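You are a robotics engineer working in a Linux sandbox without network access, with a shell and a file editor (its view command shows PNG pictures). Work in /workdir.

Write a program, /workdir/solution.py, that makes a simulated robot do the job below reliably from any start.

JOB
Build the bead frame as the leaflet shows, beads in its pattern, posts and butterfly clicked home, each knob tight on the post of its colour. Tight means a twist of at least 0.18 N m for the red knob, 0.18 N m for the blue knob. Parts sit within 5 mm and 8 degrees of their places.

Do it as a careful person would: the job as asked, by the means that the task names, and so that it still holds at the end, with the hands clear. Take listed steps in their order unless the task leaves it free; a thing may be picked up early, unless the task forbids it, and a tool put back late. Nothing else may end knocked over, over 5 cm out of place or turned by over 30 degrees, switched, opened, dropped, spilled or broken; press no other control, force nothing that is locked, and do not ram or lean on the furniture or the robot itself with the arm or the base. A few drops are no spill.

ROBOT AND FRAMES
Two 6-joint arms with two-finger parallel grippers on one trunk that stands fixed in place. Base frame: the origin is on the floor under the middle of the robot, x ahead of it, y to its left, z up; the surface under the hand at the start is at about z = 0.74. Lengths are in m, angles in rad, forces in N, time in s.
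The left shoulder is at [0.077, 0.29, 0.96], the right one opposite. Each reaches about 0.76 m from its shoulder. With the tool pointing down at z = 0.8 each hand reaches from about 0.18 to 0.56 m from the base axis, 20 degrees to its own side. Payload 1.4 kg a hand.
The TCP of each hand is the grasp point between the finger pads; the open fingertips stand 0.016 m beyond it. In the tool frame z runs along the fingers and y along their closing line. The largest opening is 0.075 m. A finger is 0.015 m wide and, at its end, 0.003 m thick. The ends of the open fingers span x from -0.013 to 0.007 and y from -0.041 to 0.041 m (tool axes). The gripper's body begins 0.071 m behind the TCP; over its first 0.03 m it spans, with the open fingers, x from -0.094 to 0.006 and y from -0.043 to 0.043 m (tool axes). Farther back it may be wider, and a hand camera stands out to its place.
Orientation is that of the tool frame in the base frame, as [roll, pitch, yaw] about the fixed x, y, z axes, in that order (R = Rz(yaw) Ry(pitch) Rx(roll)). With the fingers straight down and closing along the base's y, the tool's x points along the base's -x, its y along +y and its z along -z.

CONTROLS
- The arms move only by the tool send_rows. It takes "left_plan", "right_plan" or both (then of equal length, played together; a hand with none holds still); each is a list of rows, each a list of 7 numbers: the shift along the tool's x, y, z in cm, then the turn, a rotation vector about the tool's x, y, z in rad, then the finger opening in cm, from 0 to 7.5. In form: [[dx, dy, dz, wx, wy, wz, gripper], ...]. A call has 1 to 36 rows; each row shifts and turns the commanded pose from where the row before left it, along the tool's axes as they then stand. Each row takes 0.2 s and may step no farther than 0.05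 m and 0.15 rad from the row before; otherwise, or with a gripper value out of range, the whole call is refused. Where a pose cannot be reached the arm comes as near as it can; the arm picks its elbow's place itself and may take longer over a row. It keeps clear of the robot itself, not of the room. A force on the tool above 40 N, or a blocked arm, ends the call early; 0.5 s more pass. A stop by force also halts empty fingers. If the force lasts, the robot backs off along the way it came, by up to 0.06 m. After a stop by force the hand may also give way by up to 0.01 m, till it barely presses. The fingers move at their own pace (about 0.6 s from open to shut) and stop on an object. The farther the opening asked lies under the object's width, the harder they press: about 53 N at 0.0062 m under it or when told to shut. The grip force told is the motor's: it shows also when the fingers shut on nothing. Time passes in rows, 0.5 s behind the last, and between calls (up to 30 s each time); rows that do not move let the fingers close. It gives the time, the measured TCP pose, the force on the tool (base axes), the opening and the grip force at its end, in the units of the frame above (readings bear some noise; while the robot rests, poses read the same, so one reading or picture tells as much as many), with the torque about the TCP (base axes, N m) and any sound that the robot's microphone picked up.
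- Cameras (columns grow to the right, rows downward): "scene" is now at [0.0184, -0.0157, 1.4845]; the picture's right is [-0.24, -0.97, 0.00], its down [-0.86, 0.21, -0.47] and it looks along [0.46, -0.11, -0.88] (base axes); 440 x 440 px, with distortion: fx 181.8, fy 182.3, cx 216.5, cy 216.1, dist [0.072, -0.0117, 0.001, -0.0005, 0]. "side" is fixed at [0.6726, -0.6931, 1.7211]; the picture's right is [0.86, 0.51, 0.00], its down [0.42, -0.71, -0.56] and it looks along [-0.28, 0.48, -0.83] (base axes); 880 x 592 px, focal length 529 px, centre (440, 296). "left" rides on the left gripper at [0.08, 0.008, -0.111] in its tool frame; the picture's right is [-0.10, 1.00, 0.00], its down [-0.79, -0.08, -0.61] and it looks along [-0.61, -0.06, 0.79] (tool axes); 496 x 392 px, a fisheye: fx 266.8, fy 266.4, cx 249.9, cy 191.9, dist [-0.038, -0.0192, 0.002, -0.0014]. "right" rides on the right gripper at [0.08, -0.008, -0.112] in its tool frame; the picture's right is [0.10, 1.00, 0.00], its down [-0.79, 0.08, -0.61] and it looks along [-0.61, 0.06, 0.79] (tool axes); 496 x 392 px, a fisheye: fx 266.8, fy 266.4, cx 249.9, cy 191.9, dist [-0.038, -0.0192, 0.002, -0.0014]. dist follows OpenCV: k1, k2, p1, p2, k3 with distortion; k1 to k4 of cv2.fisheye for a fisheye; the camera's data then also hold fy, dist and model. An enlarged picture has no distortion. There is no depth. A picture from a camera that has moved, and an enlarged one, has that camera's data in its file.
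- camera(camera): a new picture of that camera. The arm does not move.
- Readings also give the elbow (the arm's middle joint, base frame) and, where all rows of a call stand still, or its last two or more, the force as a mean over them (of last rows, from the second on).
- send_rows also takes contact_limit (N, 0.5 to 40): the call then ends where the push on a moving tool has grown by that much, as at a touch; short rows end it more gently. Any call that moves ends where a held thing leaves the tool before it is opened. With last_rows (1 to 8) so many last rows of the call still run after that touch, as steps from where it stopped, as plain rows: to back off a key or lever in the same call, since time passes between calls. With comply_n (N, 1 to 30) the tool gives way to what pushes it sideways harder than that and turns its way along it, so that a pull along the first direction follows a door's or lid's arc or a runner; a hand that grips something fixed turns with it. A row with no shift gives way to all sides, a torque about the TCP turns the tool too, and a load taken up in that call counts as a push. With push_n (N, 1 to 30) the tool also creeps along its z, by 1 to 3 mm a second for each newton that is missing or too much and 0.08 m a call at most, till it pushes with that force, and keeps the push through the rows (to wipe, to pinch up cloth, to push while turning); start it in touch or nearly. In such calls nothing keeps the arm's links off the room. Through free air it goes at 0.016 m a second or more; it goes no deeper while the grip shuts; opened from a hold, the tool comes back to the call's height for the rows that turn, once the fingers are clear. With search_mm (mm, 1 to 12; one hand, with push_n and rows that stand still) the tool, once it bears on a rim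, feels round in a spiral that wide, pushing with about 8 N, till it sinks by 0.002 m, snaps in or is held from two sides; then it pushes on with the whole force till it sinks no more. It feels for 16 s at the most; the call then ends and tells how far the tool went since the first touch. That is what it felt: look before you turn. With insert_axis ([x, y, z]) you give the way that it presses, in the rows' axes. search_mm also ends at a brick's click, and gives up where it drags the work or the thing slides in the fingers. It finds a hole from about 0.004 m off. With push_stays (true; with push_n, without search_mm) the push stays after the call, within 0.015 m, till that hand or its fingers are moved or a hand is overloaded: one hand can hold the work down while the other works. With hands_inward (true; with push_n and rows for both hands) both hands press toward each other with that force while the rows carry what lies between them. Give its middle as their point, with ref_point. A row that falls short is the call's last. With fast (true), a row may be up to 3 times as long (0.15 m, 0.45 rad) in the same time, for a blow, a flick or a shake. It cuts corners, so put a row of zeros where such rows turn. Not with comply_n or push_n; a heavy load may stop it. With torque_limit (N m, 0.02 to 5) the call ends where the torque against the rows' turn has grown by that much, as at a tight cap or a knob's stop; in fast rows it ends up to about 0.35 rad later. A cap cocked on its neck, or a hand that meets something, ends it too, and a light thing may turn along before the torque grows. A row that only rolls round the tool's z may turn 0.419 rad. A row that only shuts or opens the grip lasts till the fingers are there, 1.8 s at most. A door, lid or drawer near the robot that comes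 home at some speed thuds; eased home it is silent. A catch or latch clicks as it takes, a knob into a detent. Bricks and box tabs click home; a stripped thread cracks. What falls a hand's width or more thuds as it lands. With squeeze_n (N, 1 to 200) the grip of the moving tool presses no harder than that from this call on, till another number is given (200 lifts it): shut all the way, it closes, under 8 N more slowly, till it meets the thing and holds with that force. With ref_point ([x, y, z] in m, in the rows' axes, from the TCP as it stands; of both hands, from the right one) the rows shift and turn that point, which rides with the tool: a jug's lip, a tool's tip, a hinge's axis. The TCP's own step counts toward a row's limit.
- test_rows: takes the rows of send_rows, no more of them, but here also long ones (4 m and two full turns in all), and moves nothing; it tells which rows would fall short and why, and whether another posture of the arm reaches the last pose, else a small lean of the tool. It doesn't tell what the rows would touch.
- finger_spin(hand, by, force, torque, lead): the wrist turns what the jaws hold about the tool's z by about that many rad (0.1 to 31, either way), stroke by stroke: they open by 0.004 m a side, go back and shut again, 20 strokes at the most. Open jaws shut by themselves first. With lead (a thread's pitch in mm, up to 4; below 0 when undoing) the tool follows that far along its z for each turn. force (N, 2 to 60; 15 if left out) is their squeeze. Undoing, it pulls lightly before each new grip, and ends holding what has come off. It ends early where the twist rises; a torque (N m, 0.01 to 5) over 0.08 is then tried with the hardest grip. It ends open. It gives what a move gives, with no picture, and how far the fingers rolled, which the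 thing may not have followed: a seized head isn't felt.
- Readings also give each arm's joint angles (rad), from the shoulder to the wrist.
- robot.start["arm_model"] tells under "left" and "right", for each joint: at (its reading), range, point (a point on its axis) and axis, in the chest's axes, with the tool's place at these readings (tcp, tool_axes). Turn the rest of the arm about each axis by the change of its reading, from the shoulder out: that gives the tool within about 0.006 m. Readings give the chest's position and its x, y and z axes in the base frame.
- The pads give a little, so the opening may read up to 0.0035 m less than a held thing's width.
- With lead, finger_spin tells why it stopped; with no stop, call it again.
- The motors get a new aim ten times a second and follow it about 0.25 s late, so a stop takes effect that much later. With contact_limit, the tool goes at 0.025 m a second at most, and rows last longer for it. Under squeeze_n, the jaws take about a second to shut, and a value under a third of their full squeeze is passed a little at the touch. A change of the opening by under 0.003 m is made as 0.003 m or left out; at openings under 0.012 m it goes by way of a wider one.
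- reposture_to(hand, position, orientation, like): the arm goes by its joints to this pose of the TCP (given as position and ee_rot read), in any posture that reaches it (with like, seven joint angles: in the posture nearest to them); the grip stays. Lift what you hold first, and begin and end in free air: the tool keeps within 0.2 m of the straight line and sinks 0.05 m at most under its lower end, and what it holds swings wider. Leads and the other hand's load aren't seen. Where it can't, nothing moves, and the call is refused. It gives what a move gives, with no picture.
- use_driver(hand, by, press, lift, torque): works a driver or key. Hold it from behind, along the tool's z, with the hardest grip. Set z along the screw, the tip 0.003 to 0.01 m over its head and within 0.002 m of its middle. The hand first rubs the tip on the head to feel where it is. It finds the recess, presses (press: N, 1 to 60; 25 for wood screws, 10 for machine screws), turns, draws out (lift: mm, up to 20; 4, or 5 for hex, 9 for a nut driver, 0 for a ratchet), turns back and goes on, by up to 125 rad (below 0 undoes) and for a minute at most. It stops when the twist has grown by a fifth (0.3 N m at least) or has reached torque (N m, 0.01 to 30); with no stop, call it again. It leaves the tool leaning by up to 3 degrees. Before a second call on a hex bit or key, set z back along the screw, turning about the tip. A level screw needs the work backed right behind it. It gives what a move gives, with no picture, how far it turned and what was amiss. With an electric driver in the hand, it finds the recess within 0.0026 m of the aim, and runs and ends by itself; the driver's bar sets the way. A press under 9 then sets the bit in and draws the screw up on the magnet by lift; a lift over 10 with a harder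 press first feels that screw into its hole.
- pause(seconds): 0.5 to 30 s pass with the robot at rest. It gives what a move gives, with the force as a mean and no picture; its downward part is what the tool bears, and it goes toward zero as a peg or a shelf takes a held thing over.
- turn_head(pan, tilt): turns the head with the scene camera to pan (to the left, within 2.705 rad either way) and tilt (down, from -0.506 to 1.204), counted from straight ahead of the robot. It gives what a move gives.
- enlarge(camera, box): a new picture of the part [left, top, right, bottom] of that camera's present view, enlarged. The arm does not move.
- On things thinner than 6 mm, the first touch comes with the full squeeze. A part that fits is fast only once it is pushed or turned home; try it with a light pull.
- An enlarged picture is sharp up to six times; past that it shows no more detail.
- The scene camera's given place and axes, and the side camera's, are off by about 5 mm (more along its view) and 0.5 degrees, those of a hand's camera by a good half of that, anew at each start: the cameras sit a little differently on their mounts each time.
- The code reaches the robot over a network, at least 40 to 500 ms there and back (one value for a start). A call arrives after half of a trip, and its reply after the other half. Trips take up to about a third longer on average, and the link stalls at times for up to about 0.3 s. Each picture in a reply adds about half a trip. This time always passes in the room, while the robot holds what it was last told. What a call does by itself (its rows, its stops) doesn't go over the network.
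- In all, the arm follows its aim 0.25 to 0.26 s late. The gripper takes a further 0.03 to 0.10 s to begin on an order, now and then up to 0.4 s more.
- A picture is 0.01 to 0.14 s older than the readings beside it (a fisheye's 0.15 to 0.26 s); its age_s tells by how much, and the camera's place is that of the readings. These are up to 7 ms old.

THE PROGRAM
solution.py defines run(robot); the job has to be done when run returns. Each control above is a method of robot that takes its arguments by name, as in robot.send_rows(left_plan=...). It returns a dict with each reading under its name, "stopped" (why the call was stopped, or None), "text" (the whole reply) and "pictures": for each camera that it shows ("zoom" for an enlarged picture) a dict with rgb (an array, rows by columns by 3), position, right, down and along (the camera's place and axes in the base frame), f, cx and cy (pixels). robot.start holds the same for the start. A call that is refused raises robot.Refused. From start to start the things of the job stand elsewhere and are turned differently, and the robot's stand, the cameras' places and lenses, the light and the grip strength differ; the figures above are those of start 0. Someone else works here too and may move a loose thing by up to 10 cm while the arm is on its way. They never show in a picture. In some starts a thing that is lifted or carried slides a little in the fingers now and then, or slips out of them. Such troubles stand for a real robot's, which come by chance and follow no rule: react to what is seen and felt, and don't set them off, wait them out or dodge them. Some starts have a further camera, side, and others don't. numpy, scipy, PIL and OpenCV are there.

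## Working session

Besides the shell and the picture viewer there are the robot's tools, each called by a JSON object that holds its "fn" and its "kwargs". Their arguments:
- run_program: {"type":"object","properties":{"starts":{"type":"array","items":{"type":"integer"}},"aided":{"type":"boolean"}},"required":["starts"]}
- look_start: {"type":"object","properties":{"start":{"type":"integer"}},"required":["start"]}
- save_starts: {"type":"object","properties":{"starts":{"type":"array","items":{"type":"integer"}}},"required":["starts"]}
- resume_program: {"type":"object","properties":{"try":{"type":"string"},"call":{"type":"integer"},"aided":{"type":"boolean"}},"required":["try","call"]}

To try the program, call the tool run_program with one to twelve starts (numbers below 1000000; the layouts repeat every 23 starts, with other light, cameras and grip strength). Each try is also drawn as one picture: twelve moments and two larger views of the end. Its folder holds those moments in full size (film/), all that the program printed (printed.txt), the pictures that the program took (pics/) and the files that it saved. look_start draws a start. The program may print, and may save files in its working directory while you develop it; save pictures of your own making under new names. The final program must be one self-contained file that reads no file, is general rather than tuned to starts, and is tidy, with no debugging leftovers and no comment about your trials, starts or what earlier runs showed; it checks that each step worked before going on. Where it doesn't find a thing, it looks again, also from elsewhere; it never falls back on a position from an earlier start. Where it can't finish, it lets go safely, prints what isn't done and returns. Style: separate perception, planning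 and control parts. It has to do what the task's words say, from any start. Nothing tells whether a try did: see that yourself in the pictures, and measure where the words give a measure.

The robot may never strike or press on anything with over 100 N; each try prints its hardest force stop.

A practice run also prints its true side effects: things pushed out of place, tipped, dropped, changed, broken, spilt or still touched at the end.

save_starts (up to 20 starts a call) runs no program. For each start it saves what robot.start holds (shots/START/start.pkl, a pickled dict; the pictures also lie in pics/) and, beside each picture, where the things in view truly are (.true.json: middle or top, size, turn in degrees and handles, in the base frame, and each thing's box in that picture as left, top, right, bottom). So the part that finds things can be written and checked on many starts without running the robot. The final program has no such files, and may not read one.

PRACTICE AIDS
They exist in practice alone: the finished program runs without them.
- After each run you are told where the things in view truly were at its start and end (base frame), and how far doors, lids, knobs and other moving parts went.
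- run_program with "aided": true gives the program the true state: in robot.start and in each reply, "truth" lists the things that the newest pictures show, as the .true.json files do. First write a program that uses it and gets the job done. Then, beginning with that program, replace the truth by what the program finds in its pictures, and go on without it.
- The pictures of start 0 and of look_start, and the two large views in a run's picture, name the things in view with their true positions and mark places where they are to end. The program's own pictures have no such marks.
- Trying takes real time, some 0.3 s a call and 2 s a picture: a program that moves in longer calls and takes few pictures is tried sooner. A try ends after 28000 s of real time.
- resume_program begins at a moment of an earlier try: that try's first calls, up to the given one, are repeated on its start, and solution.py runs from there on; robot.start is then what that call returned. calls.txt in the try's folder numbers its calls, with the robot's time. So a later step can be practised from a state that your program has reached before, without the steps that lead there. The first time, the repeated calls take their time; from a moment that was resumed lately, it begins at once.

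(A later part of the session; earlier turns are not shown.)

```bash
cd /workdir && cat src/d_vision.py
```

```text
# ======================================================================================
# Perception: colours, and fitting the outlines of known shapes to pictures.
# ======================================================================================

TINTS = {"red": (0, 16, 0.11, 2), "wood": (27, 10, 0.045, 0.33), "yellow": (45, 10.5, 0.16, 2),
         "green": (138, 28, 0.075, 2), "blue": (222, 22, 0.08, 2), "purple": (282, 34, 0.06, 2)}
GREY_PATCH = {"scene": np.s_[300:, 100:340], "left": np.s_[270:380, 150:350], "right": np.s_[270:380, 150:350]}
WIDEST_RAY = 52 * DEG
GLARE = 195


def chroma(rgb):
    r, g, b = np.moveaxis(rgb, -1, 0)
    total = r + g + b + 10
    return (r - (g + b) / 2) / total, 0.866 * (g - b) / total


def tint(rgb, colour):
    """How surely white-balanced pixels have the named colour, from 0 to 1."""
    hue, width, palest, deepest = TINTS[colour]
    x, y = chroma(rgb)
    off = np.abs((np.degrees(np.arctan2(y, x)) - hue + 180) % 360 - 180)
    depth = np.hypot(x, y)
    inside = np.minimum((width - off) / 6, np.minimum(depth - palest, deepest - depth) / 0.04)
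    return np.clip(inside + 0.5, 0, 1)


def white_balance(name, picture):
    """Channel gains that make the robot's own body grey."""
    pixels = picture["rgb"][GREY_PATCH[name]].reshape(-1, 3).astype(np.float32)
    pixels = pixels[(pixels.min(1) > 15) & (pixels.max(1) < 235)]
    return 1 / np.median(pixels / pixels.mean(1, keepdims=True), axis=0)


def given_pose(picture):
    axes = np.c_[picture["right"], picture["down"], picture["along"]]
    return frame(picture["position"], Rotation.from_matrix(axes).as_matrix())


def lens_pixels(picture, points):
    """Where points, in the camera's axes, lie in its full picture."""
    x, y, z = points.T
    radius, k = np.hypot(x, y) + 1e-9, picture["dist"]
    if picture["model"] == "fisheye":
        t = np.minimum(np.arctan2(radius, z), 1.2)
        bent = t * (1 + k[0] * t ** 2 + k[1] * t ** 4 + k[2] * t ** 6 + k[3] * t ** 8)
    else:
        t = np.minimum(radius / np.maximum(z, 1e-3), 1.8)
        bent = t * (1 + k[0] * t ** 2 + k[1] * t ** 4 + k[4] * t ** 6)
    return np.c_[picture["f"] * x * bent / radius + picture["cx"], picture["fy"] * y * bent / radius + picture["cy"]]


class View:
    """A white-balanced picture without distortion. blinds are the robot's bodies that may be in it."""

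    def __init__(self, rgb, focal, middle, pose, blinds=(), valid=None):
        self.rgb = cv2.GaussianBlur(rgb.astype(np.float32), (0, 0), 0.7)
        self.focal, self.middle, self.pose, self.blinds = focal, np.array(middle, float), pose, list(blinds)
        self.size = np.array(rgb.shape[1::-1])
        if valid is None:
            columns, rows = np.meshgrid(*(np.arange(n) - m for n, m in zip(self.size, self.middle)))
            valid = np.hypot(columns, rows) < focal * np.tan(WIDEST_RAY) if self.blinds else np.ones(rgb.shape[:2])
        self.valid = cv2.erode(valid.astype(np.uint8), np.ones((7, 7)), borderValue=0).astype(np.float32)
        self.tints, self.reading = {}, None

    @property
    def eye(self):
        return self.pose[:3, 3]

    @property
    def lens(self):
        return np.array([[self.focal, 0, self.middle[0]], [0, self.focal, self.middle[1]], [0, 0, 1]])

    def local(self, points):
        return (points - self.eye) @ self.pose[:3, :3]

    def pixels(self, points):
        local = self.local(points)
        return local[..., :2] / np.maximum(local[..., 2:], 0.005) * self.focal + self.middle

    def tint(self, colour):
        if colour not in self.tints:
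            self.tints[colour] = tint(self.rgb, colour)
        return self.tints[colour]

    def silhouette(self, pose, solid):
        return cv2.convexHull(self.pixels(apply(pose, solid.corners)).astype(np.float32))[:, 0]

    def slopes(self, points, origin):
        """The derivatives of the points' pixels by a nudge about the origin: points x 2 x 6."""
        local = self.local(points)
        rows = (np.eye(3)[:2] - local[:, :2, None] / local[:, None, 2:] * Z) * self.focal / local[:, None, 2:]
        rows = rows @ self.pose[:3, :3].T
        return np.concatenate([rows, np.cross((points - origin)[:, None], rows)], -1)

    def near(self, bodies, points, pad):
        """Those of the bodies that overlap the points in this picture."""
        pixels = self.pixels(points)
        low, high = pixels.min(0) - pad, pixels.max(0) + pad
        boxes = [self.pixels(apply(pose, solid.bounds)) for pose, solid in bodies]
        return [body for body, box in zip(bodies, boxes) if (box.max(0) > low).all() and (box.min(0) < high).all()]


def sample(image, pixels):
    pixels = np.atleast_2d(pixels).astype(np.float32)
    if pixels.size == 0:
        return np.zeros(pixels.shape[:-1] + image.shape[2:], np.float32)
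    grid = pixels if pixels.ndim == 3 else pixels[None]
    values = cv2.remap(image, grid[..., 0], grid[..., 1], cv2.INTER_LINEAR)
    return values if pixels.ndim == 3 else values[0]


def hidden(eye, points, bodies, grow=0.0):
    covered = np.zeros(len(points), bool)
    for pose, solid in bodies:
        back = inverse(pose)
        covered |= solid.hides(apply(back, eye), apply(back, points), grow)
    return covered


def stitch(views, axes, focal, middle, size):
    """Joins views from one place into a single view with the given axes and lens."""
    joined = View(np.zeros((8, 8, 3)), focal, middle, frame(views[0].eye, axes))
    rgb, best = np.zeros(size[::-1] + (3,), np.float32), np.zeros(size[::-1], np.float32)
    for view in views:
        warp = joined.lens @ axes.T @ view.pose[:3, :3] @ np.linalg.inv(view.lens)
        inset = cv2.distanceTransform(view.valid.astype(np.uint8), cv2.DIST_L1, 3)
        tile, weight = cv2.warpPerspective(view.rgb, warp, size), cv2.warpPerspective(inset, warp, size)
        shared = (weight > 1) & (best > 1)
        if shared.sum() > 200:
            tile *= np.median(rgb[shared].sum(1) / (tile[shared].sum(1) + 1))
        better = weight > best
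        rgb[better], best[better] = tile[better], weight[better]
    return View(rgb, focal, middle, joined.pose, views[0].blinds, best > 1)


def spread(pose, shifts, turns, axes=np.eye(3), pivot=None):
    """The nudges of one standard deviation, as columns: along and about the axes through the pivot."""
    arm = np.zeros(3) if pivot is None else pose[:3, 3] - pivot
    return np.block([[axes * shifts, np.cross(axes.T, arm).T * turns], [np.zeros((3, 3)), axes * turns]])


def outline(view, bodies, others):
    """Visible points on the outlines of the coloured bodies: places, pixels, outward normals, colours."""
    found = []
    for pose, solid in bodies:
        corners = apply(pose, solid.corners)
        depth = view.local(corners)[:, 2]
        if solid.colour is None or depth.min() < 0.01:
            continue
        pixels = view.pixels(corners)
        ring = cv2.convexHull(pixels.astype(np.float32), returnPoints=False)[:, 0]
        a, b = ring, np.roll(ring, -1)
        sides = pixels[b] - pixels[a]
        ends = np.cumsum(np.linalg.norm(sides, axis=1))
        places = np.linspace(0, ends[-1], int(np.clip(ends[-1] / 5, 40, 400)), endpoint=False) + 0.5
        i = np.minimum(np.searchsorted(ends, places), len(ring) - 1)
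        t = 1 - (ends[i] - places) / np.linalg.norm(sides[i], axis=1)
        t = (t * depth[a[i]] / (t * depth[a[i]] + (1 - t) * depth[b[i]]))[:, None]
        points = corners[a[i]] * (1 - t) + corners[b[i]] * t
        own = [body for body in bodies if body[1] is not solid or body[0] is not pose]
        alike = [body for body in own + others if body[1].colour == solid.colour]
        clear = sample(view.valid, view.pixels(points)) > 0.99
        nearer = points + unit(view.eye - points) * 0.002 * (solid.colour == "dark")
        clear &= ~hidden(view.eye, nearer, own, 0.0003) & ~hidden(view.eye, points, others, 0.001)
        clear &= ~hidden(view.eye, view.eye + 4 * (points - view.eye), alike, 0.001)
        normals = unit(np.c_[sides[i, 1], -sides[i, 0]])
        found.append((points[clear], normals[clear], np.full(clear.sum(), solid.colour)))
    if not found:
        return np.zeros((0, 3)), np.zeros((0, 2)), np.zeros((0, 2)), np.zeros(0, str)
    points, normals, colours = (np.concatenate(column) for column in zip(*found))
    return points, view.pixels(points), normals, colours


def nearest_edges(view, pixels, normals, colours, reach):
    """How far along each normal the colour ends at an edge (nan where there is none), and where glare spoils it."""
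    span = int(2 * reach) + 1
    steps = np.arange(-span - 3, span + 4.0)
    strips = sample(view.rgb, pixels[:, None] + normals[:, None] * steps[:, None])
    light = strips.mean(2)
    inside = np.clip(2 - 2.7 * light / (light.max(1, keepdims=True) + 1), 0, 1)
    for colour in set(colours) - {"dark"}:
        inside[colours == colour] = tint(strips[colours == colour], colour)
    contrast = np.linalg.norm(strips[:, 2:] - strips[:, :-2], axis=2)[:, 1:-1]
    merit = np.minimum(contrast[:, 1:-1], 40) * np.clip(inside[:, :-6] - inside[:, 6:], 0, 1)
    steps, row = steps[3:-3], np.arange(len(pixels))
    j = np.argmax(merit * np.exp(-(steps / (2 * reach)) ** 2), 1)
    good = merit[row, j] > 4
    for _ in range(2):
        j = np.clip(j + np.argmax(contrast[row[:, None], j[:, None] + np.arange(3)], 1) - 1, 0, len(steps) - 1)
    before, peak, after = contrast[row[:, None], j[:, None] + np.arange(3)].T
    offsets = steps[j] + np.clip(0.5 * (before - after) / np.minimum(before - 2 * peak + after, -1e-3), -1, 1)
    light = light[row[:, None], j[:, None] + np.array([0, 3, 5, 6])]
    glare = (light[:, 1:].max(1) > np.maximum(GLARE, 1.15 * light[:, 0])) & (colours != "dark")
    return np.where(good & ~glare, offsets, np.nan), glare


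class Fit:
    """A fitted pose. support is the share of the visible outline that lies on edges."""

    def __init__(self, pose, support, seen, information):
        self.pose, self.support, self.seen, self.information = pose, support, seen, information


def fit_outline(views, solids, pose, doubt, others=(), reach=6.0, start=None):
    """Refines the pose of solids that is known to within doubt (see spread), from their edges in the views.

    One more unknown for each view lets the whole outline swell or shrink a little, as blur and shading make it.
    """
    prior, pose = pose, pose if start is None else start
    amount = np.r_[np.linalg.lstsq(doubt, difference(pose, prior), rcond=None)[0], np.zeros(len(views))]
    corners = apply(pose, np.vstack([solid.bounds for solid in solids]))
    blockers = [view.near(list(others) + view.blinds, corners, 3 * reach) for view in views]
    for reach in [reach * 0.6 ** i for i in range(12) if reach * 0.6 ** i > 1.6] + [1.5, 1.2]:
        rows, seen = [np.zeros((0, len(amount) + 3))], 0
        for k, view in enumerate(views):
            points, pixels, normals, colours = outline(view, [(pose, solid) for solid in solids], blockers[k])
            if len(points) >= 6:
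                scale = view.focal / view.local(points)[:, 2].mean()
                swell = np.hypot(0.25, 0.00012 * scale) * np.eye(len(views))[k]
                offsets, glare = nearest_edges(view, pixels + normals * (swell @ amount[6:]), normals, colours, reach)
                slopes = np.einsum("ni,nij->nj", normals, view.slopes(points, pose[:3, 3]))
                found, seen = ~np.isnan(offsets), seen + len(points) - 0.8 * glare.sum()
                constant = np.r_[swell, scale, min(1, 20 / max(found.sum(), 1))]
                rows.append(np.c_[slopes, np.tile(constant, (len(points), 1)), offsets][found])
        rows = np.vstack(rows)
        if len(rows) < 6:
            return Fit(pose, 0.0, seen, np.zeros((6, 6)))
        slopes, (scales, shares, offsets) = rows[:, :-3], rows[:, -3:].T
        effects, step = np.c_[slopes[:, :6] @ doubt, slopes[:, 6:]], np.zeros(len(amount))
        trust = shares / ((0.25 * reach) ** 2 + (0.0001 * scales) ** 2)
        for i in range(6):
            errors = offsets - effects @ step
            weights = trust / (1 + (errors / (reach * max(0.5, 2 - i / 2) + 0.0001 * scales)) ** 2) ** 2
            normal = effects.T @ (effects * weights[:, None]) + np.eye(len(amount))
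            step = np.linalg.solve(normal, effects.T @ (weights * offsets) - amount)
        amount = amount + step
        pose = nudged(prior, doubt @ amount[:6])
    whole = slopes.T @ (slopes * weights[:, None])
    information = whole[:6, :6] - whole[:6, 6:] @ np.linalg.solve(whole[6:, 6:] + np.eye(len(views)), whole[6:, :6])
    support = (np.abs(errors) < 1.0 + 0.0004 * scales).sum() / seen - 0.1 * max(0, np.abs(amount[6:]).max() - 3)
    return Fit(pose, support, seen, information)


def paint(size, polygon, value, image=None):
    image = np.zeros(tuple(size[::-1]), np.float32) if image is None else image
    return cv2.fillConvexPoly(image, np.round(np.clip(polygon, -9000, 9000) * 8).astype(np.int32), value, cv2.LINE_8, 3)


def rough_match(view, solids, pose, doubt, others=()):
    """The pose, shifted within its doubt to where the colours in the picture suit it best."""
    corners = apply(pose, np.vstack([solid.corners for solid in solids]))
    slopes = view.slopes(corners.mean(0)[None], pose[:3, 3])[0] @ doubt
    scale, cover = 160 / view.size.max(), slopes @ slopes.T
    size = np.ceil(view.size * scale).astype(int)
    pad = int(np.clip(3.5 * np.sqrt(cover.trace()) * scale, 3, 70))
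    known = cv2.resize(view.valid, tuple(size), interpolation=cv2.INTER_AREA)
    for body in view.blinds:
        paint(size, view.silhouette(*body) * scale, 0, known)
    masks = {}
    for solid in solids:
        if solid.colour in TINTS:
            masks[solid.colour] = paint(size, view.silhouette(pose, solid) * scale, 1, masks.get(solid.colour))
    whole = np.max(list(masks.values()), axis=0)
    merit = 0
    for colour, mask in masks.items():
        evidence = cv2.resize(view.tint(colour), tuple(size), interpolation=cv2.INTER_AREA) - 0.4
        for other in others:
            if other[1].colour == colour:
                paint(size, view.silhouette(*other) * scale, 0, evidence)
        rim = cv2.dilate(mask, np.ones((7, 7))) * (1 - whole)
        merit = merit + cv2.matchTemplate(np.pad(evidence * known, pad), mask - rim, cv2.TM_CCORR)
    moves = np.stack(np.meshgrid(*[np.arange(-pad, pad + 1)] * 2), -1) / scale
    oddness = np.einsum("abi,ij,abj->ab", moves, np.linalg.inv(cover + np.eye(2)), moves)
    best = np.unravel_index(np.argmax(merit / max(whole.sum(), 1) - 0.004 * oddness), merit.shape)
    return nudged(pose, doubt @ slopes.T @ np.linalg.solve(cover + np.eye(2), moves[best]))


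def locate(view, solids, pose, doubt, others=(), turns=(0,)):
    """The best fit within the doubt: from the pose itself or its rough match, also turned about its z."""
    reach = np.clip(0.003 * view.focal / np.linalg.norm(pose[:3, 3] - view.eye), 6, 16)
    best = None
    for start, angle in itertools.product((rough_match(view, solids, pose, doubt, others), pose), turns):
        fit = fit_outline([view], solids, pose @ turn(Z * angle), doubt, others, reach, start @ turn(Z * angle))
        best = fit if best is None or fit.support > best.support else best
        if best.support > 0.85:
            break
    return best


def colour_match(view, thing, others=()):
    """The share of the thing's visible face that has its colour, and the share of it that is visible."""
    right = visible = total = 0
    blockers = view.near(list(others) + view.blinds, apply(thing.pose, thing.shape.corners), 2)
    for solid in thing.shape.solids:
        if solid.colour:
            blend = np.random.default_rng(0).dirichlet(np.full(8, 0.6), 300) @ solid.bounds
            points = apply(thing.pose, blend[solid.distance(blend) < -0.001])
            own = [(thing.pose, other) for other in thing.shape.solids if other.colour != solid.colour]
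            pixels = view.pixels(points)
            clear = (sample(view.valid, pixels) > 0.99) & ~hidden(view.eye, points, blockers + own, 0.0005)
            size = np.ptp(solid.bounds, axis=0).prod() ** (2 / 3) / len(points)
            right += size * tint(sample(view.rgb, pixels[clear]), solid.colour).sum()
            visible, total = visible + size * clear.sum(), total + size * len(points)
    return right / max(visible, 1e-9), visible / total


def hole_match(view, thing, others=()):
    """From -1 to 1: whether the holes that face the camera show dark; 0 if none can be seen."""
    votes = []
    ring = np.linspace(0, 2 * np.pi, 10, endpoint=False)
    for centre, axis, radius in thing.shape.holes:
        u = unit(np.cross(axis, (1, 2, 3)))
        circle = np.outer(np.cos(ring), u) + np.outer(np.sin(ring), np.cross(axis, u))
        inner, outer = (apply(thing.pose, centre + circle * r) for r in (0.45 * radius, 1.3 * radius + 0.003))
        facing = unit(view.eye - inner[0]) @ thing.pose[:3, :3] @ axis
        clear = (sample(view.valid, view.pixels(inner)) > 0.99) & ~hidden(view.eye, inner, list(others) + view.blinds)
        if facing > 0.3 and clear.mean() > 0.5:
            dark, light = (np.median(sample(view.rgb, view.pixels(p[clear])).sum(1)) for p in (inner, outer))
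            votes.append(np.clip((0.75 - dark / (light + 1)) / 0.2, -1, 1))
    return np.mean(votes) if votes else 0.0


class Calibration:
    """Finds the errors of both arms and of the head camera from their views of the base."""

    HEAD_DOUBT = np.r_[0.005, 0.005, 0.008, [0.009] * 3]

    def __init__(self, models):
        self.models, self.head_error = models, np.zeros(6)
        self.places, self.sightings = [], []

    def new_place(self, pose):
        self.places.append(np.r_[pose[:2, 3], heading(pose)])

    def camera_pose(self, name, reading):
        """The true pose of a camera; the reading is an arm's joint angles, or the head camera's given pose."""
        if name == "scene":
            return nudged(reading, self.head_error)
        model = self.models[name]
        return model.tool(model.true_joints(reading)) @ model.mount

    def add(self, name, view, fit):
        play = spread(fit.pose, [0.0006] * 3, [0.002] * 3, pivot=view.eye) * (0.3 if name == "scene" else 1)
        noise = np.linalg.inv(fit.information + np.diag([1e3] * 3 + [10] * 3)) + play @ play.T
        weight = np.linalg.inv(np.linalg.cholesky(noise))
        self.sightings.append((name, view.reading, inverse(view.pose) @ fit.pose, weight, len(self.places) - 1))

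    def solve(self):
        """Updates the errors, and returns the base's pose at its newest place."""
        size = len(ArmModel.DOUBT)

        def misses(x):
            for i, model in enumerate(self.models.values()):
                model.set_errors(ArmModel.EXPECTED + ArmModel.DOUBT * x[i * size:(i + 1) * size])
            self.head_error = self.HEAD_DOUBT * x[2 * size:2 * size + 6]
            self.places = list(places + 0.03 * x[2 * size + 6:].reshape(-1, 3))
            errors = np.array([weight @ difference(self.camera_pose(name, reading) @ seen, flat(*self.places[place]))
                               for name, reading, seen, weight, place in self.sightings])
            return np.r_[(errors / (1 + (errors ** 2).sum(1, keepdims=True) / 30) ** 0.25).ravel(), x]

        places = np.array(self.places)
        start = [(model.errors - ArmModel.EXPECTED) / ArmModel.DOUBT for model in self.models.values()]
        start = np.r_[np.concatenate(start), self.head_error / self.HEAD_DOUBT, np.zeros(places.size)]
        misses(least_squares(misses, start, max_nfev=10).x)
        return flat(*self.places[-1])
```

```bash
cd /workdir && cat src/e_survey.py
```

```text
# ======================================================================================
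# Perception: finding the table, the leaflet and the parts in a view from above.
# ======================================================================================

CELL = 0.003
MAP_CORNER, MAP_SIZE = np.array([0.09, -1.02]), (280, 560)        # columns run along x, rows along y
LOOKING_DOWN = np.c_[-Y, -X, -Z]


def top_view(views, pixel=0.0012):
    """Joins views into one that looks straight down on the table."""
    eye = views[0].eye
    far = MAP_CORNER + np.array(MAP_SIZE) * CELL + (0.15, 0.1)
    size = tuple(int(n) for n in ((far - MAP_CORNER + (0, 0.1)) / pixel)[::-1])
    return stitch(views, LOOKING_DOWN, (eye[2] - TABLE) / pixel, ((far - eye[:2]) / pixel)[::-1], size)


def map_points(height):
    x, y = np.meshgrid(*(corner + CELL * np.arange(n) for corner, n in zip(MAP_CORNER, MAP_SIZE)))
    return np.stack([x, y, np.full(x.shape, height)], -1)


def level_map(view, image, height):
    """The image, laid out on the level plane at this height."""
    return sample(image, view.pixels(map_points(height)))


def find_table(view):
    """The lowest and highest x and y of the table top: the stretch of even colour before the robot."""
    x, y = chroma(cv2.blur(level_map(view, view.rgb, TABLE), (3, 3)))
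    points = map_points(TABLE)
    middle = (np.abs(points[..., 0] - 0.42) < 0.12) & (np.abs(points[..., 1] + 0.1) < 0.35)
    alike = np.hypot(x - np.median(x[middle]), y - np.median(y[middle])) < 0.022

    def longest(shares, corner):
        gain = np.r_[0, np.cumsum(shares - 0.35)]
        end = np.argmax(gain - np.minimum.accumulate(gain))
        return corner + CELL * np.argmin(gain[:end + 1]), corner + CELL * end

    across_table = longest(alike[:, middle.any(0)].mean(1), MAP_CORNER[1])
    rows = (points[:, 0, 1] > across_table[0]) & (points[:, 0, 1] < across_table[1])
    return np.array([longest(alike[rows].mean(0), MAP_CORNER[0]), across_table]).T


def rating(view, thing, others, fit):
    """From about 0 to 1: how well the thing at its pose explains the view."""
    colour, visible = colour_match(view, thing, others)
    return fit.support * min(1.0, colour / 0.8) * min(1.0, 0.5 + 1.5 * visible, fit.seen / 12) + 0.15 * (
        hole_match(view, thing, others) - bool(thing.shape.holes)) / 2


def lying_doubt(pose, shape, place, yaw):
    return spread(pose, (place, place, 0.002), (0.01, 0.01, yaw), pivot=apply(pose, shape.centre))


def grounded(pose, guess, shape, eye):
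    """A fitted pose, slid along the line of sight to the height of the guess, and with the guess's tilt."""
    centre, height = apply(pose, shape.centre), apply(guess, shape.centre)[2]
    axes = turn(Z * difference(pose, guess)[5])[:3, :3] @ guess[:3, :3]
    return frame(eye + (centre - eye) * (height - eye[2]) / (centre[2] - eye[2]), axes) @ frame(-shape.centre)


def guesses_on_table(view, kind, rests, known, table):
    """Poses on the table at which the kind's colour fills its footprint and ends around it."""
    shape, guesses = SHAPES[kind], []
    colour = shape.solids[0].colour
    covered = np.max([view.tint(other) for other in TINTS if other != colour], axis=0)
    evidence = np.maximum(view.tint(colour), 0.3 * covered)
    for body in bodies_of(known) + view.blinds:
        paint(view.size, view.silhouette(*body), 0.0 if body[1].colour in (colour, None) else 0.3, evidence)
    places = map_points(TABLE)[..., :2]
    on_table = ((places > table[0] - 0.01) & (places < table[1] + 0.01)).all(-1)
    for rest in rests:
        corners = apply(rest, np.vstack([solid.corners for solid in shape.solids if solid.colour == colour]))
        low, high = corners[:, 2].min(), corners[:, 2].max()
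        filled = np.min([level_map(view, evidence, TABLE + low + (high - low) * t) for t in (0.2, 0.5, 0.8)], axis=0)
        half = int(np.linalg.norm(corners[:, :2], axis=1).max() / CELL) + 5
        oblong = np.ptp(corners[:, 0]) > 1.5 * np.ptp(corners[:, 1])
        yaws = np.linspace(0, np.pi, min(2 * half, 60), endpoint=False) if oblong else np.zeros(1)
        merits = []
        for yaw in yaws:
            footprint = cv2.convexHull((apply(turn(Z * yaw), corners)[:, :2] / CELL + half).astype(np.float32))
            inside = paint(np.full(2, 2 * half + 1), footprint[:, 0], 1)
            rim = cv2.dilate(inside, np.ones((7, 7))) - cv2.dilate(inside, np.ones((3, 3)))
            merits.append(cv2.filter2D(filled, -1, inside / inside.sum() - rim / rim.sum(), borderType=cv2.BORDER_CONSTANT))
        merit = np.max(merits, axis=0) * on_table
        for _ in range(KIT[kind] + 2):
            row, column = np.unravel_index(np.argmax(merit), merit.shape)
            if merit[row, column] < 0.25:
                break
            yaw = yaws[np.argmax([layer[row, column] for layer in merits])]
            if oblong:
                turns = (0, np.pi) if len(shape.twins) < 48 else (0,)
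            elif rest[2, 2] ** 2 > 0.5:
                turns = np.arange(3 if shape.order < 24 else 1) * 120 * DEG / shape.order
            else:
                turns = np.arange(0, 180 if len(shape.twins) > shape.order else 360, 30) * DEG
            guesses += [flat(*places[row, column], yaw + extra) @ rest for extra in turns]
            cv2.circle(merit, (int(column), int(row)), max(8, half // 3), 0, -1)
    return guesses


def guesses_in_stands(view, kind, known):
    """Upright poses along the middle of the stands at which the kind's colour shows."""
    guesses = []
    for stand in (thing for thing in known if thing.kind == "stand"):
        poses = [stand.pose @ shift(x, 0, STAND_TOP - STAND_DEPTH[kind]) for x in np.arange(-0.09, 0.091, 0.005)]
        merits = np.array([colour_match(view, Thing(kind, pose))[0] for pose in poses])
        for _ in range(KIT[kind]):
            best = np.argmax(np.convolve(merits, (0.3, 1, 0.3), "same"))
            if merits[best] > 0.4:
                guesses.append(poses[best])
            merits[max(0, best - 6):best + 7] = 0
    return guesses


def overlaps(thing, others):
    points = apply(thing.pose, thing.shape.skin)
    return any(solid.distance(apply(inverse(pose), points)).min() < -0.007 for pose, solid in bodies_of(others))


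def find_kind(view, kind, count, known, table, fallen=False, least=0.5):
    """Up to count things of this kind in the view, other than the known ones; with fallen, in any rest."""
    shape, others, rated = SHAPES[kind], bodies_of(known), []
    rests = [rest for rest in shape.rests if fallen or lean(rest) == 0]
    guesses = [(pose, known) for pose in guesses_on_table(view, kind, rests, known, table)]
    if kind in STAND_DEPTH:
        guesses += [(pose, [thing for thing in known if thing.kind != "stand"]) for pose in guesses_in_stands(view, kind, known)]
    for pose, apart in guesses:
        fit = fit_outline([view], shape.solids, pose, lying_doubt(pose, shape, 0.005, 0.3), others, 4.0)
        thing = Thing(kind, fit.pose)
        if fit.support > 0.3 and not overlaps(thing, apart):
            thing.merit = rating(view, thing, others, fit) + 0.05 * (lean(pose) == 0)
            thing.pose = grounded(fit.pose, pose, shape, view.eye)
            rated.append(thing)
    found = []
    for thing in sorted(rated, key=lambda thing: -thing.merit):
        if thing.merit > least and len(found) < count and not overlaps(thing, found) and all(
                np.linalg.norm(thing.centre - other.centre) > 0.012 for other in found):
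            found.append(thing)
    return found


def still_there(view, thing, others):
    """Whether the view does not speak against a known thing; it is measured anew if it shows well."""
    shape, others = thing.shape, bodies_of(others)
    fit = fit_outline([view], shape.solids, thing.pose, lying_doubt(thing.pose, shape, 0.004, 0.1), others, 5.0)
    colour, visible = colour_match(view, thing, others)
    if rating(view, Thing(thing.kind, fit.pose), others, fit) > 0.55 and visible > 0.5:
        thing.pose = grounded(fit.pose, thing.pose, shape, view.eye)
        return True
    return visible < 0.15 or colour > 0.6 and (fit.support > 0.45 or fit.seen < 12)


def find_frame(view, solids, pose, others):
    """The pose of the base, with the solids built on it, where it may have been pushed some way; or None."""
    starts = [pose @ turn(Z * angle * DEG) for angle in (0, 12, -12, 24, -24, 36, -36)]
    best = None
    for start, place in [(pose, 0.004)] + [(start, 0.04) for start in starts]:
        fit = locate(view, solids, start, spread(start, (place, place, 0.001), (0.002, 0.002, 0.12)), others)
        best = fit if best is None or fit.support > best.support else best
        if best.support > 0.75:
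            break
    return best.pose if best.support > 0.5 else None


def find_kit(view, known, table, fallen=False):
    """The known things, and as many of the kit's other parts as the view shows."""
    things = list(known)
    for least in (0.35, 0.5):
        for kind, count in KIT.items():
            things = [thing for thing in things if thing in known or thing.kind != kind or thing.merit > 0.8]
            missing = count - sum(thing.kind == kind for thing in things)
            if missing:
                things += find_kind(view, kind, missing, things, table, fallen, least if kind == "stand" else 0.5)
    return things


# Marks that every leaflet has, in millimetres from its upper left corner: (left, top, right, bottom, darkness).
LEAFLET_MARKS = (
    [(13, 6, 90, 24, 0.55), (100, 6, 196, 24, 0.55), (263, 205, 344, 214, 0.35), (268, 243, 405, 263, 0.55),
     (272, 223, 291, 283, 0.75), (381, 223, 401, 283, 0.75), (146, 214, 155, 259, 0.8), (214, 224, 223, 269, 0.8),
     (163, 231, 206, 262, 0.55), (176, 212, 193, 224, 0.6), (47, 236, 69, 253, 0.6)]
    + [(x, y, x + 7, y + 14, 0.6) for x in (10, 111, 212, 313) for y in (31, 118)] + [(10, 205, 17, 219, 0.6)]
    + [(8, y - 1, 412, y + 1, 0.2) for y in (30, 116, 203, 290)]
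    + [(x - 1, 30, x + 1, y, 0.2) for x, y in ((8.5, 290), (109, 290), (210, 203), (311, 203), (411.5, 290))]
    + [(259.5, 203, 261.5, 290, 0.2)])
LEAFLET_BARS = [((15, 71), (102, 86), 11), ((143, 222), (225, 233), 9), ((140, 261), (228, 273), 11),
                ((230, 143), (290, 152), 7)]
# Where the beads are drawn, by layer and rod: in the finished frame, and in the step that adds them.
LEAFLET_BEADS = np.array([[[(168.5, 256.5), (184.5, 259.5), (200.5, 262.0)],
                           [(168.5, 248.0), (184.5, 250.5), (200.5, 253.0)],
                           [(168.5, 239.0), (184.5, 241.0), (200.5, 243.5)]],
                          [[(244.5, 69.0), (260.0, 72.0), (276.0, 74.0)],
                           [(346.0, 61.0), (361.5, 63.0), (377.0, 66.0)],
                           [(43.5, 146.0), (58.0, 147.0), (72.5, 149.0)]]])


def leaflet_template():
    ink = np.zeros((297, 420), np.float32)
    for left, top, right, bottom, darkness in LEAFLET_MARKS:
        ink[int(top):int(bottom), int(left):int(right)] = darkness
    for start, end, thickness in LEAFLET_BARS:
        cv2.line(ink, start, end, 0.7, thickness)
    return ink


def sheet_picture(view, image, pose, step, margin=0.0):
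    """The image on the leaflet's plane, step metres to the pixel, with a margin at either side."""
    corner = (0, SHEET[0] / 2 + margin - step / 2, SHEET[1] - step / 2, 1)
    plane = (inverse(view.pose) @ pose @ SHEET_POSE)[:3] @ np.c_[(0, -step, 0, 0), (0, 0, -step, 0), corner]
    size = round((SHEET[0] + 2 * margin) / step), round(SHEET[1] / step)
    return cv2.warpPerspective(image, view.lens @ plane, size, flags=cv2.INTER_LINEAR | cv2.WARP_INVERSE_MAP)


def ink_of(view, width):
    """How much darker each pixel is than the paper around it."""
    grey = view.rgb.mean(2)
    paper = cv2.morphologyEx(grey, cv2.MORPH_CLOSE, np.ones((width, width)))
    return 1 - (grey + 1) / (paper + 1)


def find_leaflet(view):
    """The leaflet's pose, and how well its print matches there."""
    ink = ink_of(view, int(0.04 * view.focal))
    blurred = cv2.GaussianBlur(ink, (0, 0), 0.002 * view.focal)
    template = cv2.resize(leaflet_template(), (70, 50), interpolation=cv2.INTER_AREA)
    best = (-1, None)
    for yaw, distance in itertools.product(np.arange(-32, 33, 4) * DEG, np.arange(0.45, 0.86, 0.008)):
        pose = turn(Z * yaw) @ flat(distance, 0, 0)
        strip = sheet_picture(view, blurred, pose, 0.006, 0.6)
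        strip[:, ::2] += 0.03                                   # so that blank stretches match nothing
        match = cv2.matchTemplate(strip, template, cv2.TM_CCOEFF_NORMED)[0]
        if match.max() > best[0]:
            best = match.max(), pose @ shift(y=0.6 - 0.006 * np.argmax(match))
    return best[1], best[0]


def read_pattern(view, pose):
    """The kinds of the beads by layer and rod, or None if the print is unclear; also the refined pose."""
    template = cv2.GaussianBlur(leaflet_template(), (0, 0), 1.5)
    ink = cv2.GaussianBlur(ink_of(view, int(0.04 * view.focal)), (0, 0), 0.0012 * view.focal)

    def placed(step):
        return nudged(pose, np.r_[step[:3], 0, 0, step[3] * 4])

    def mismatch(step):
        seen = sheet_picture(view, ink, placed(step), 0.001)
        return np.r_[(seen - template)[::2, ::2].ravel(), 100 * step[2]]

    pose = placed(least_squares(lambda x: mismatch(x - 1), np.ones(4), diff_step=5e-4, max_nfev=15, x_scale=0.01).x - 1)
    sheet = sheet_picture(view, view.rgb, pose, 0.001)
    votes = np.zeros(LEAFLET_BEADS.shape[:3] + (3,))
    for index in np.ndindex(*votes.shape[:3]):
        u, v = np.round(LEAFLET_BEADS[index]).astype(int)
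        around = sheet[v - 25:v + 26, u - 25:u + 26].reshape(-1, 3)
        paper = around[around.sum(1) > np.percentile(around.sum(1), 80)].mean(0) + 1
        x, y = chroma(sheet[v - 2:v + 3, u - 3:u + 4] / paper * 150)
        for k, hue in enumerate(np.array([-3, 42, 135]) * DEG):
            votes[index][k] = np.mean((np.cos(np.arctan2(y, x) - hue) > np.cos((22, 22, 45)[k] * DEG)) * (np.hypot(x, y) > 0.06))
    votes = votes.sum(0)
    kinds = np.array(list(BEAD_COLOURS))[votes.argmax(-1)]
    ranked = np.sort(votes, -1)
    clear = (ranked[..., 2] - ranked[..., 1]).min() > 0.4 and all((kinds == kind).sum() == 3 for kind in BEAD_COLOURS)
    return (kinds.tolist() if clear else None), pose
```

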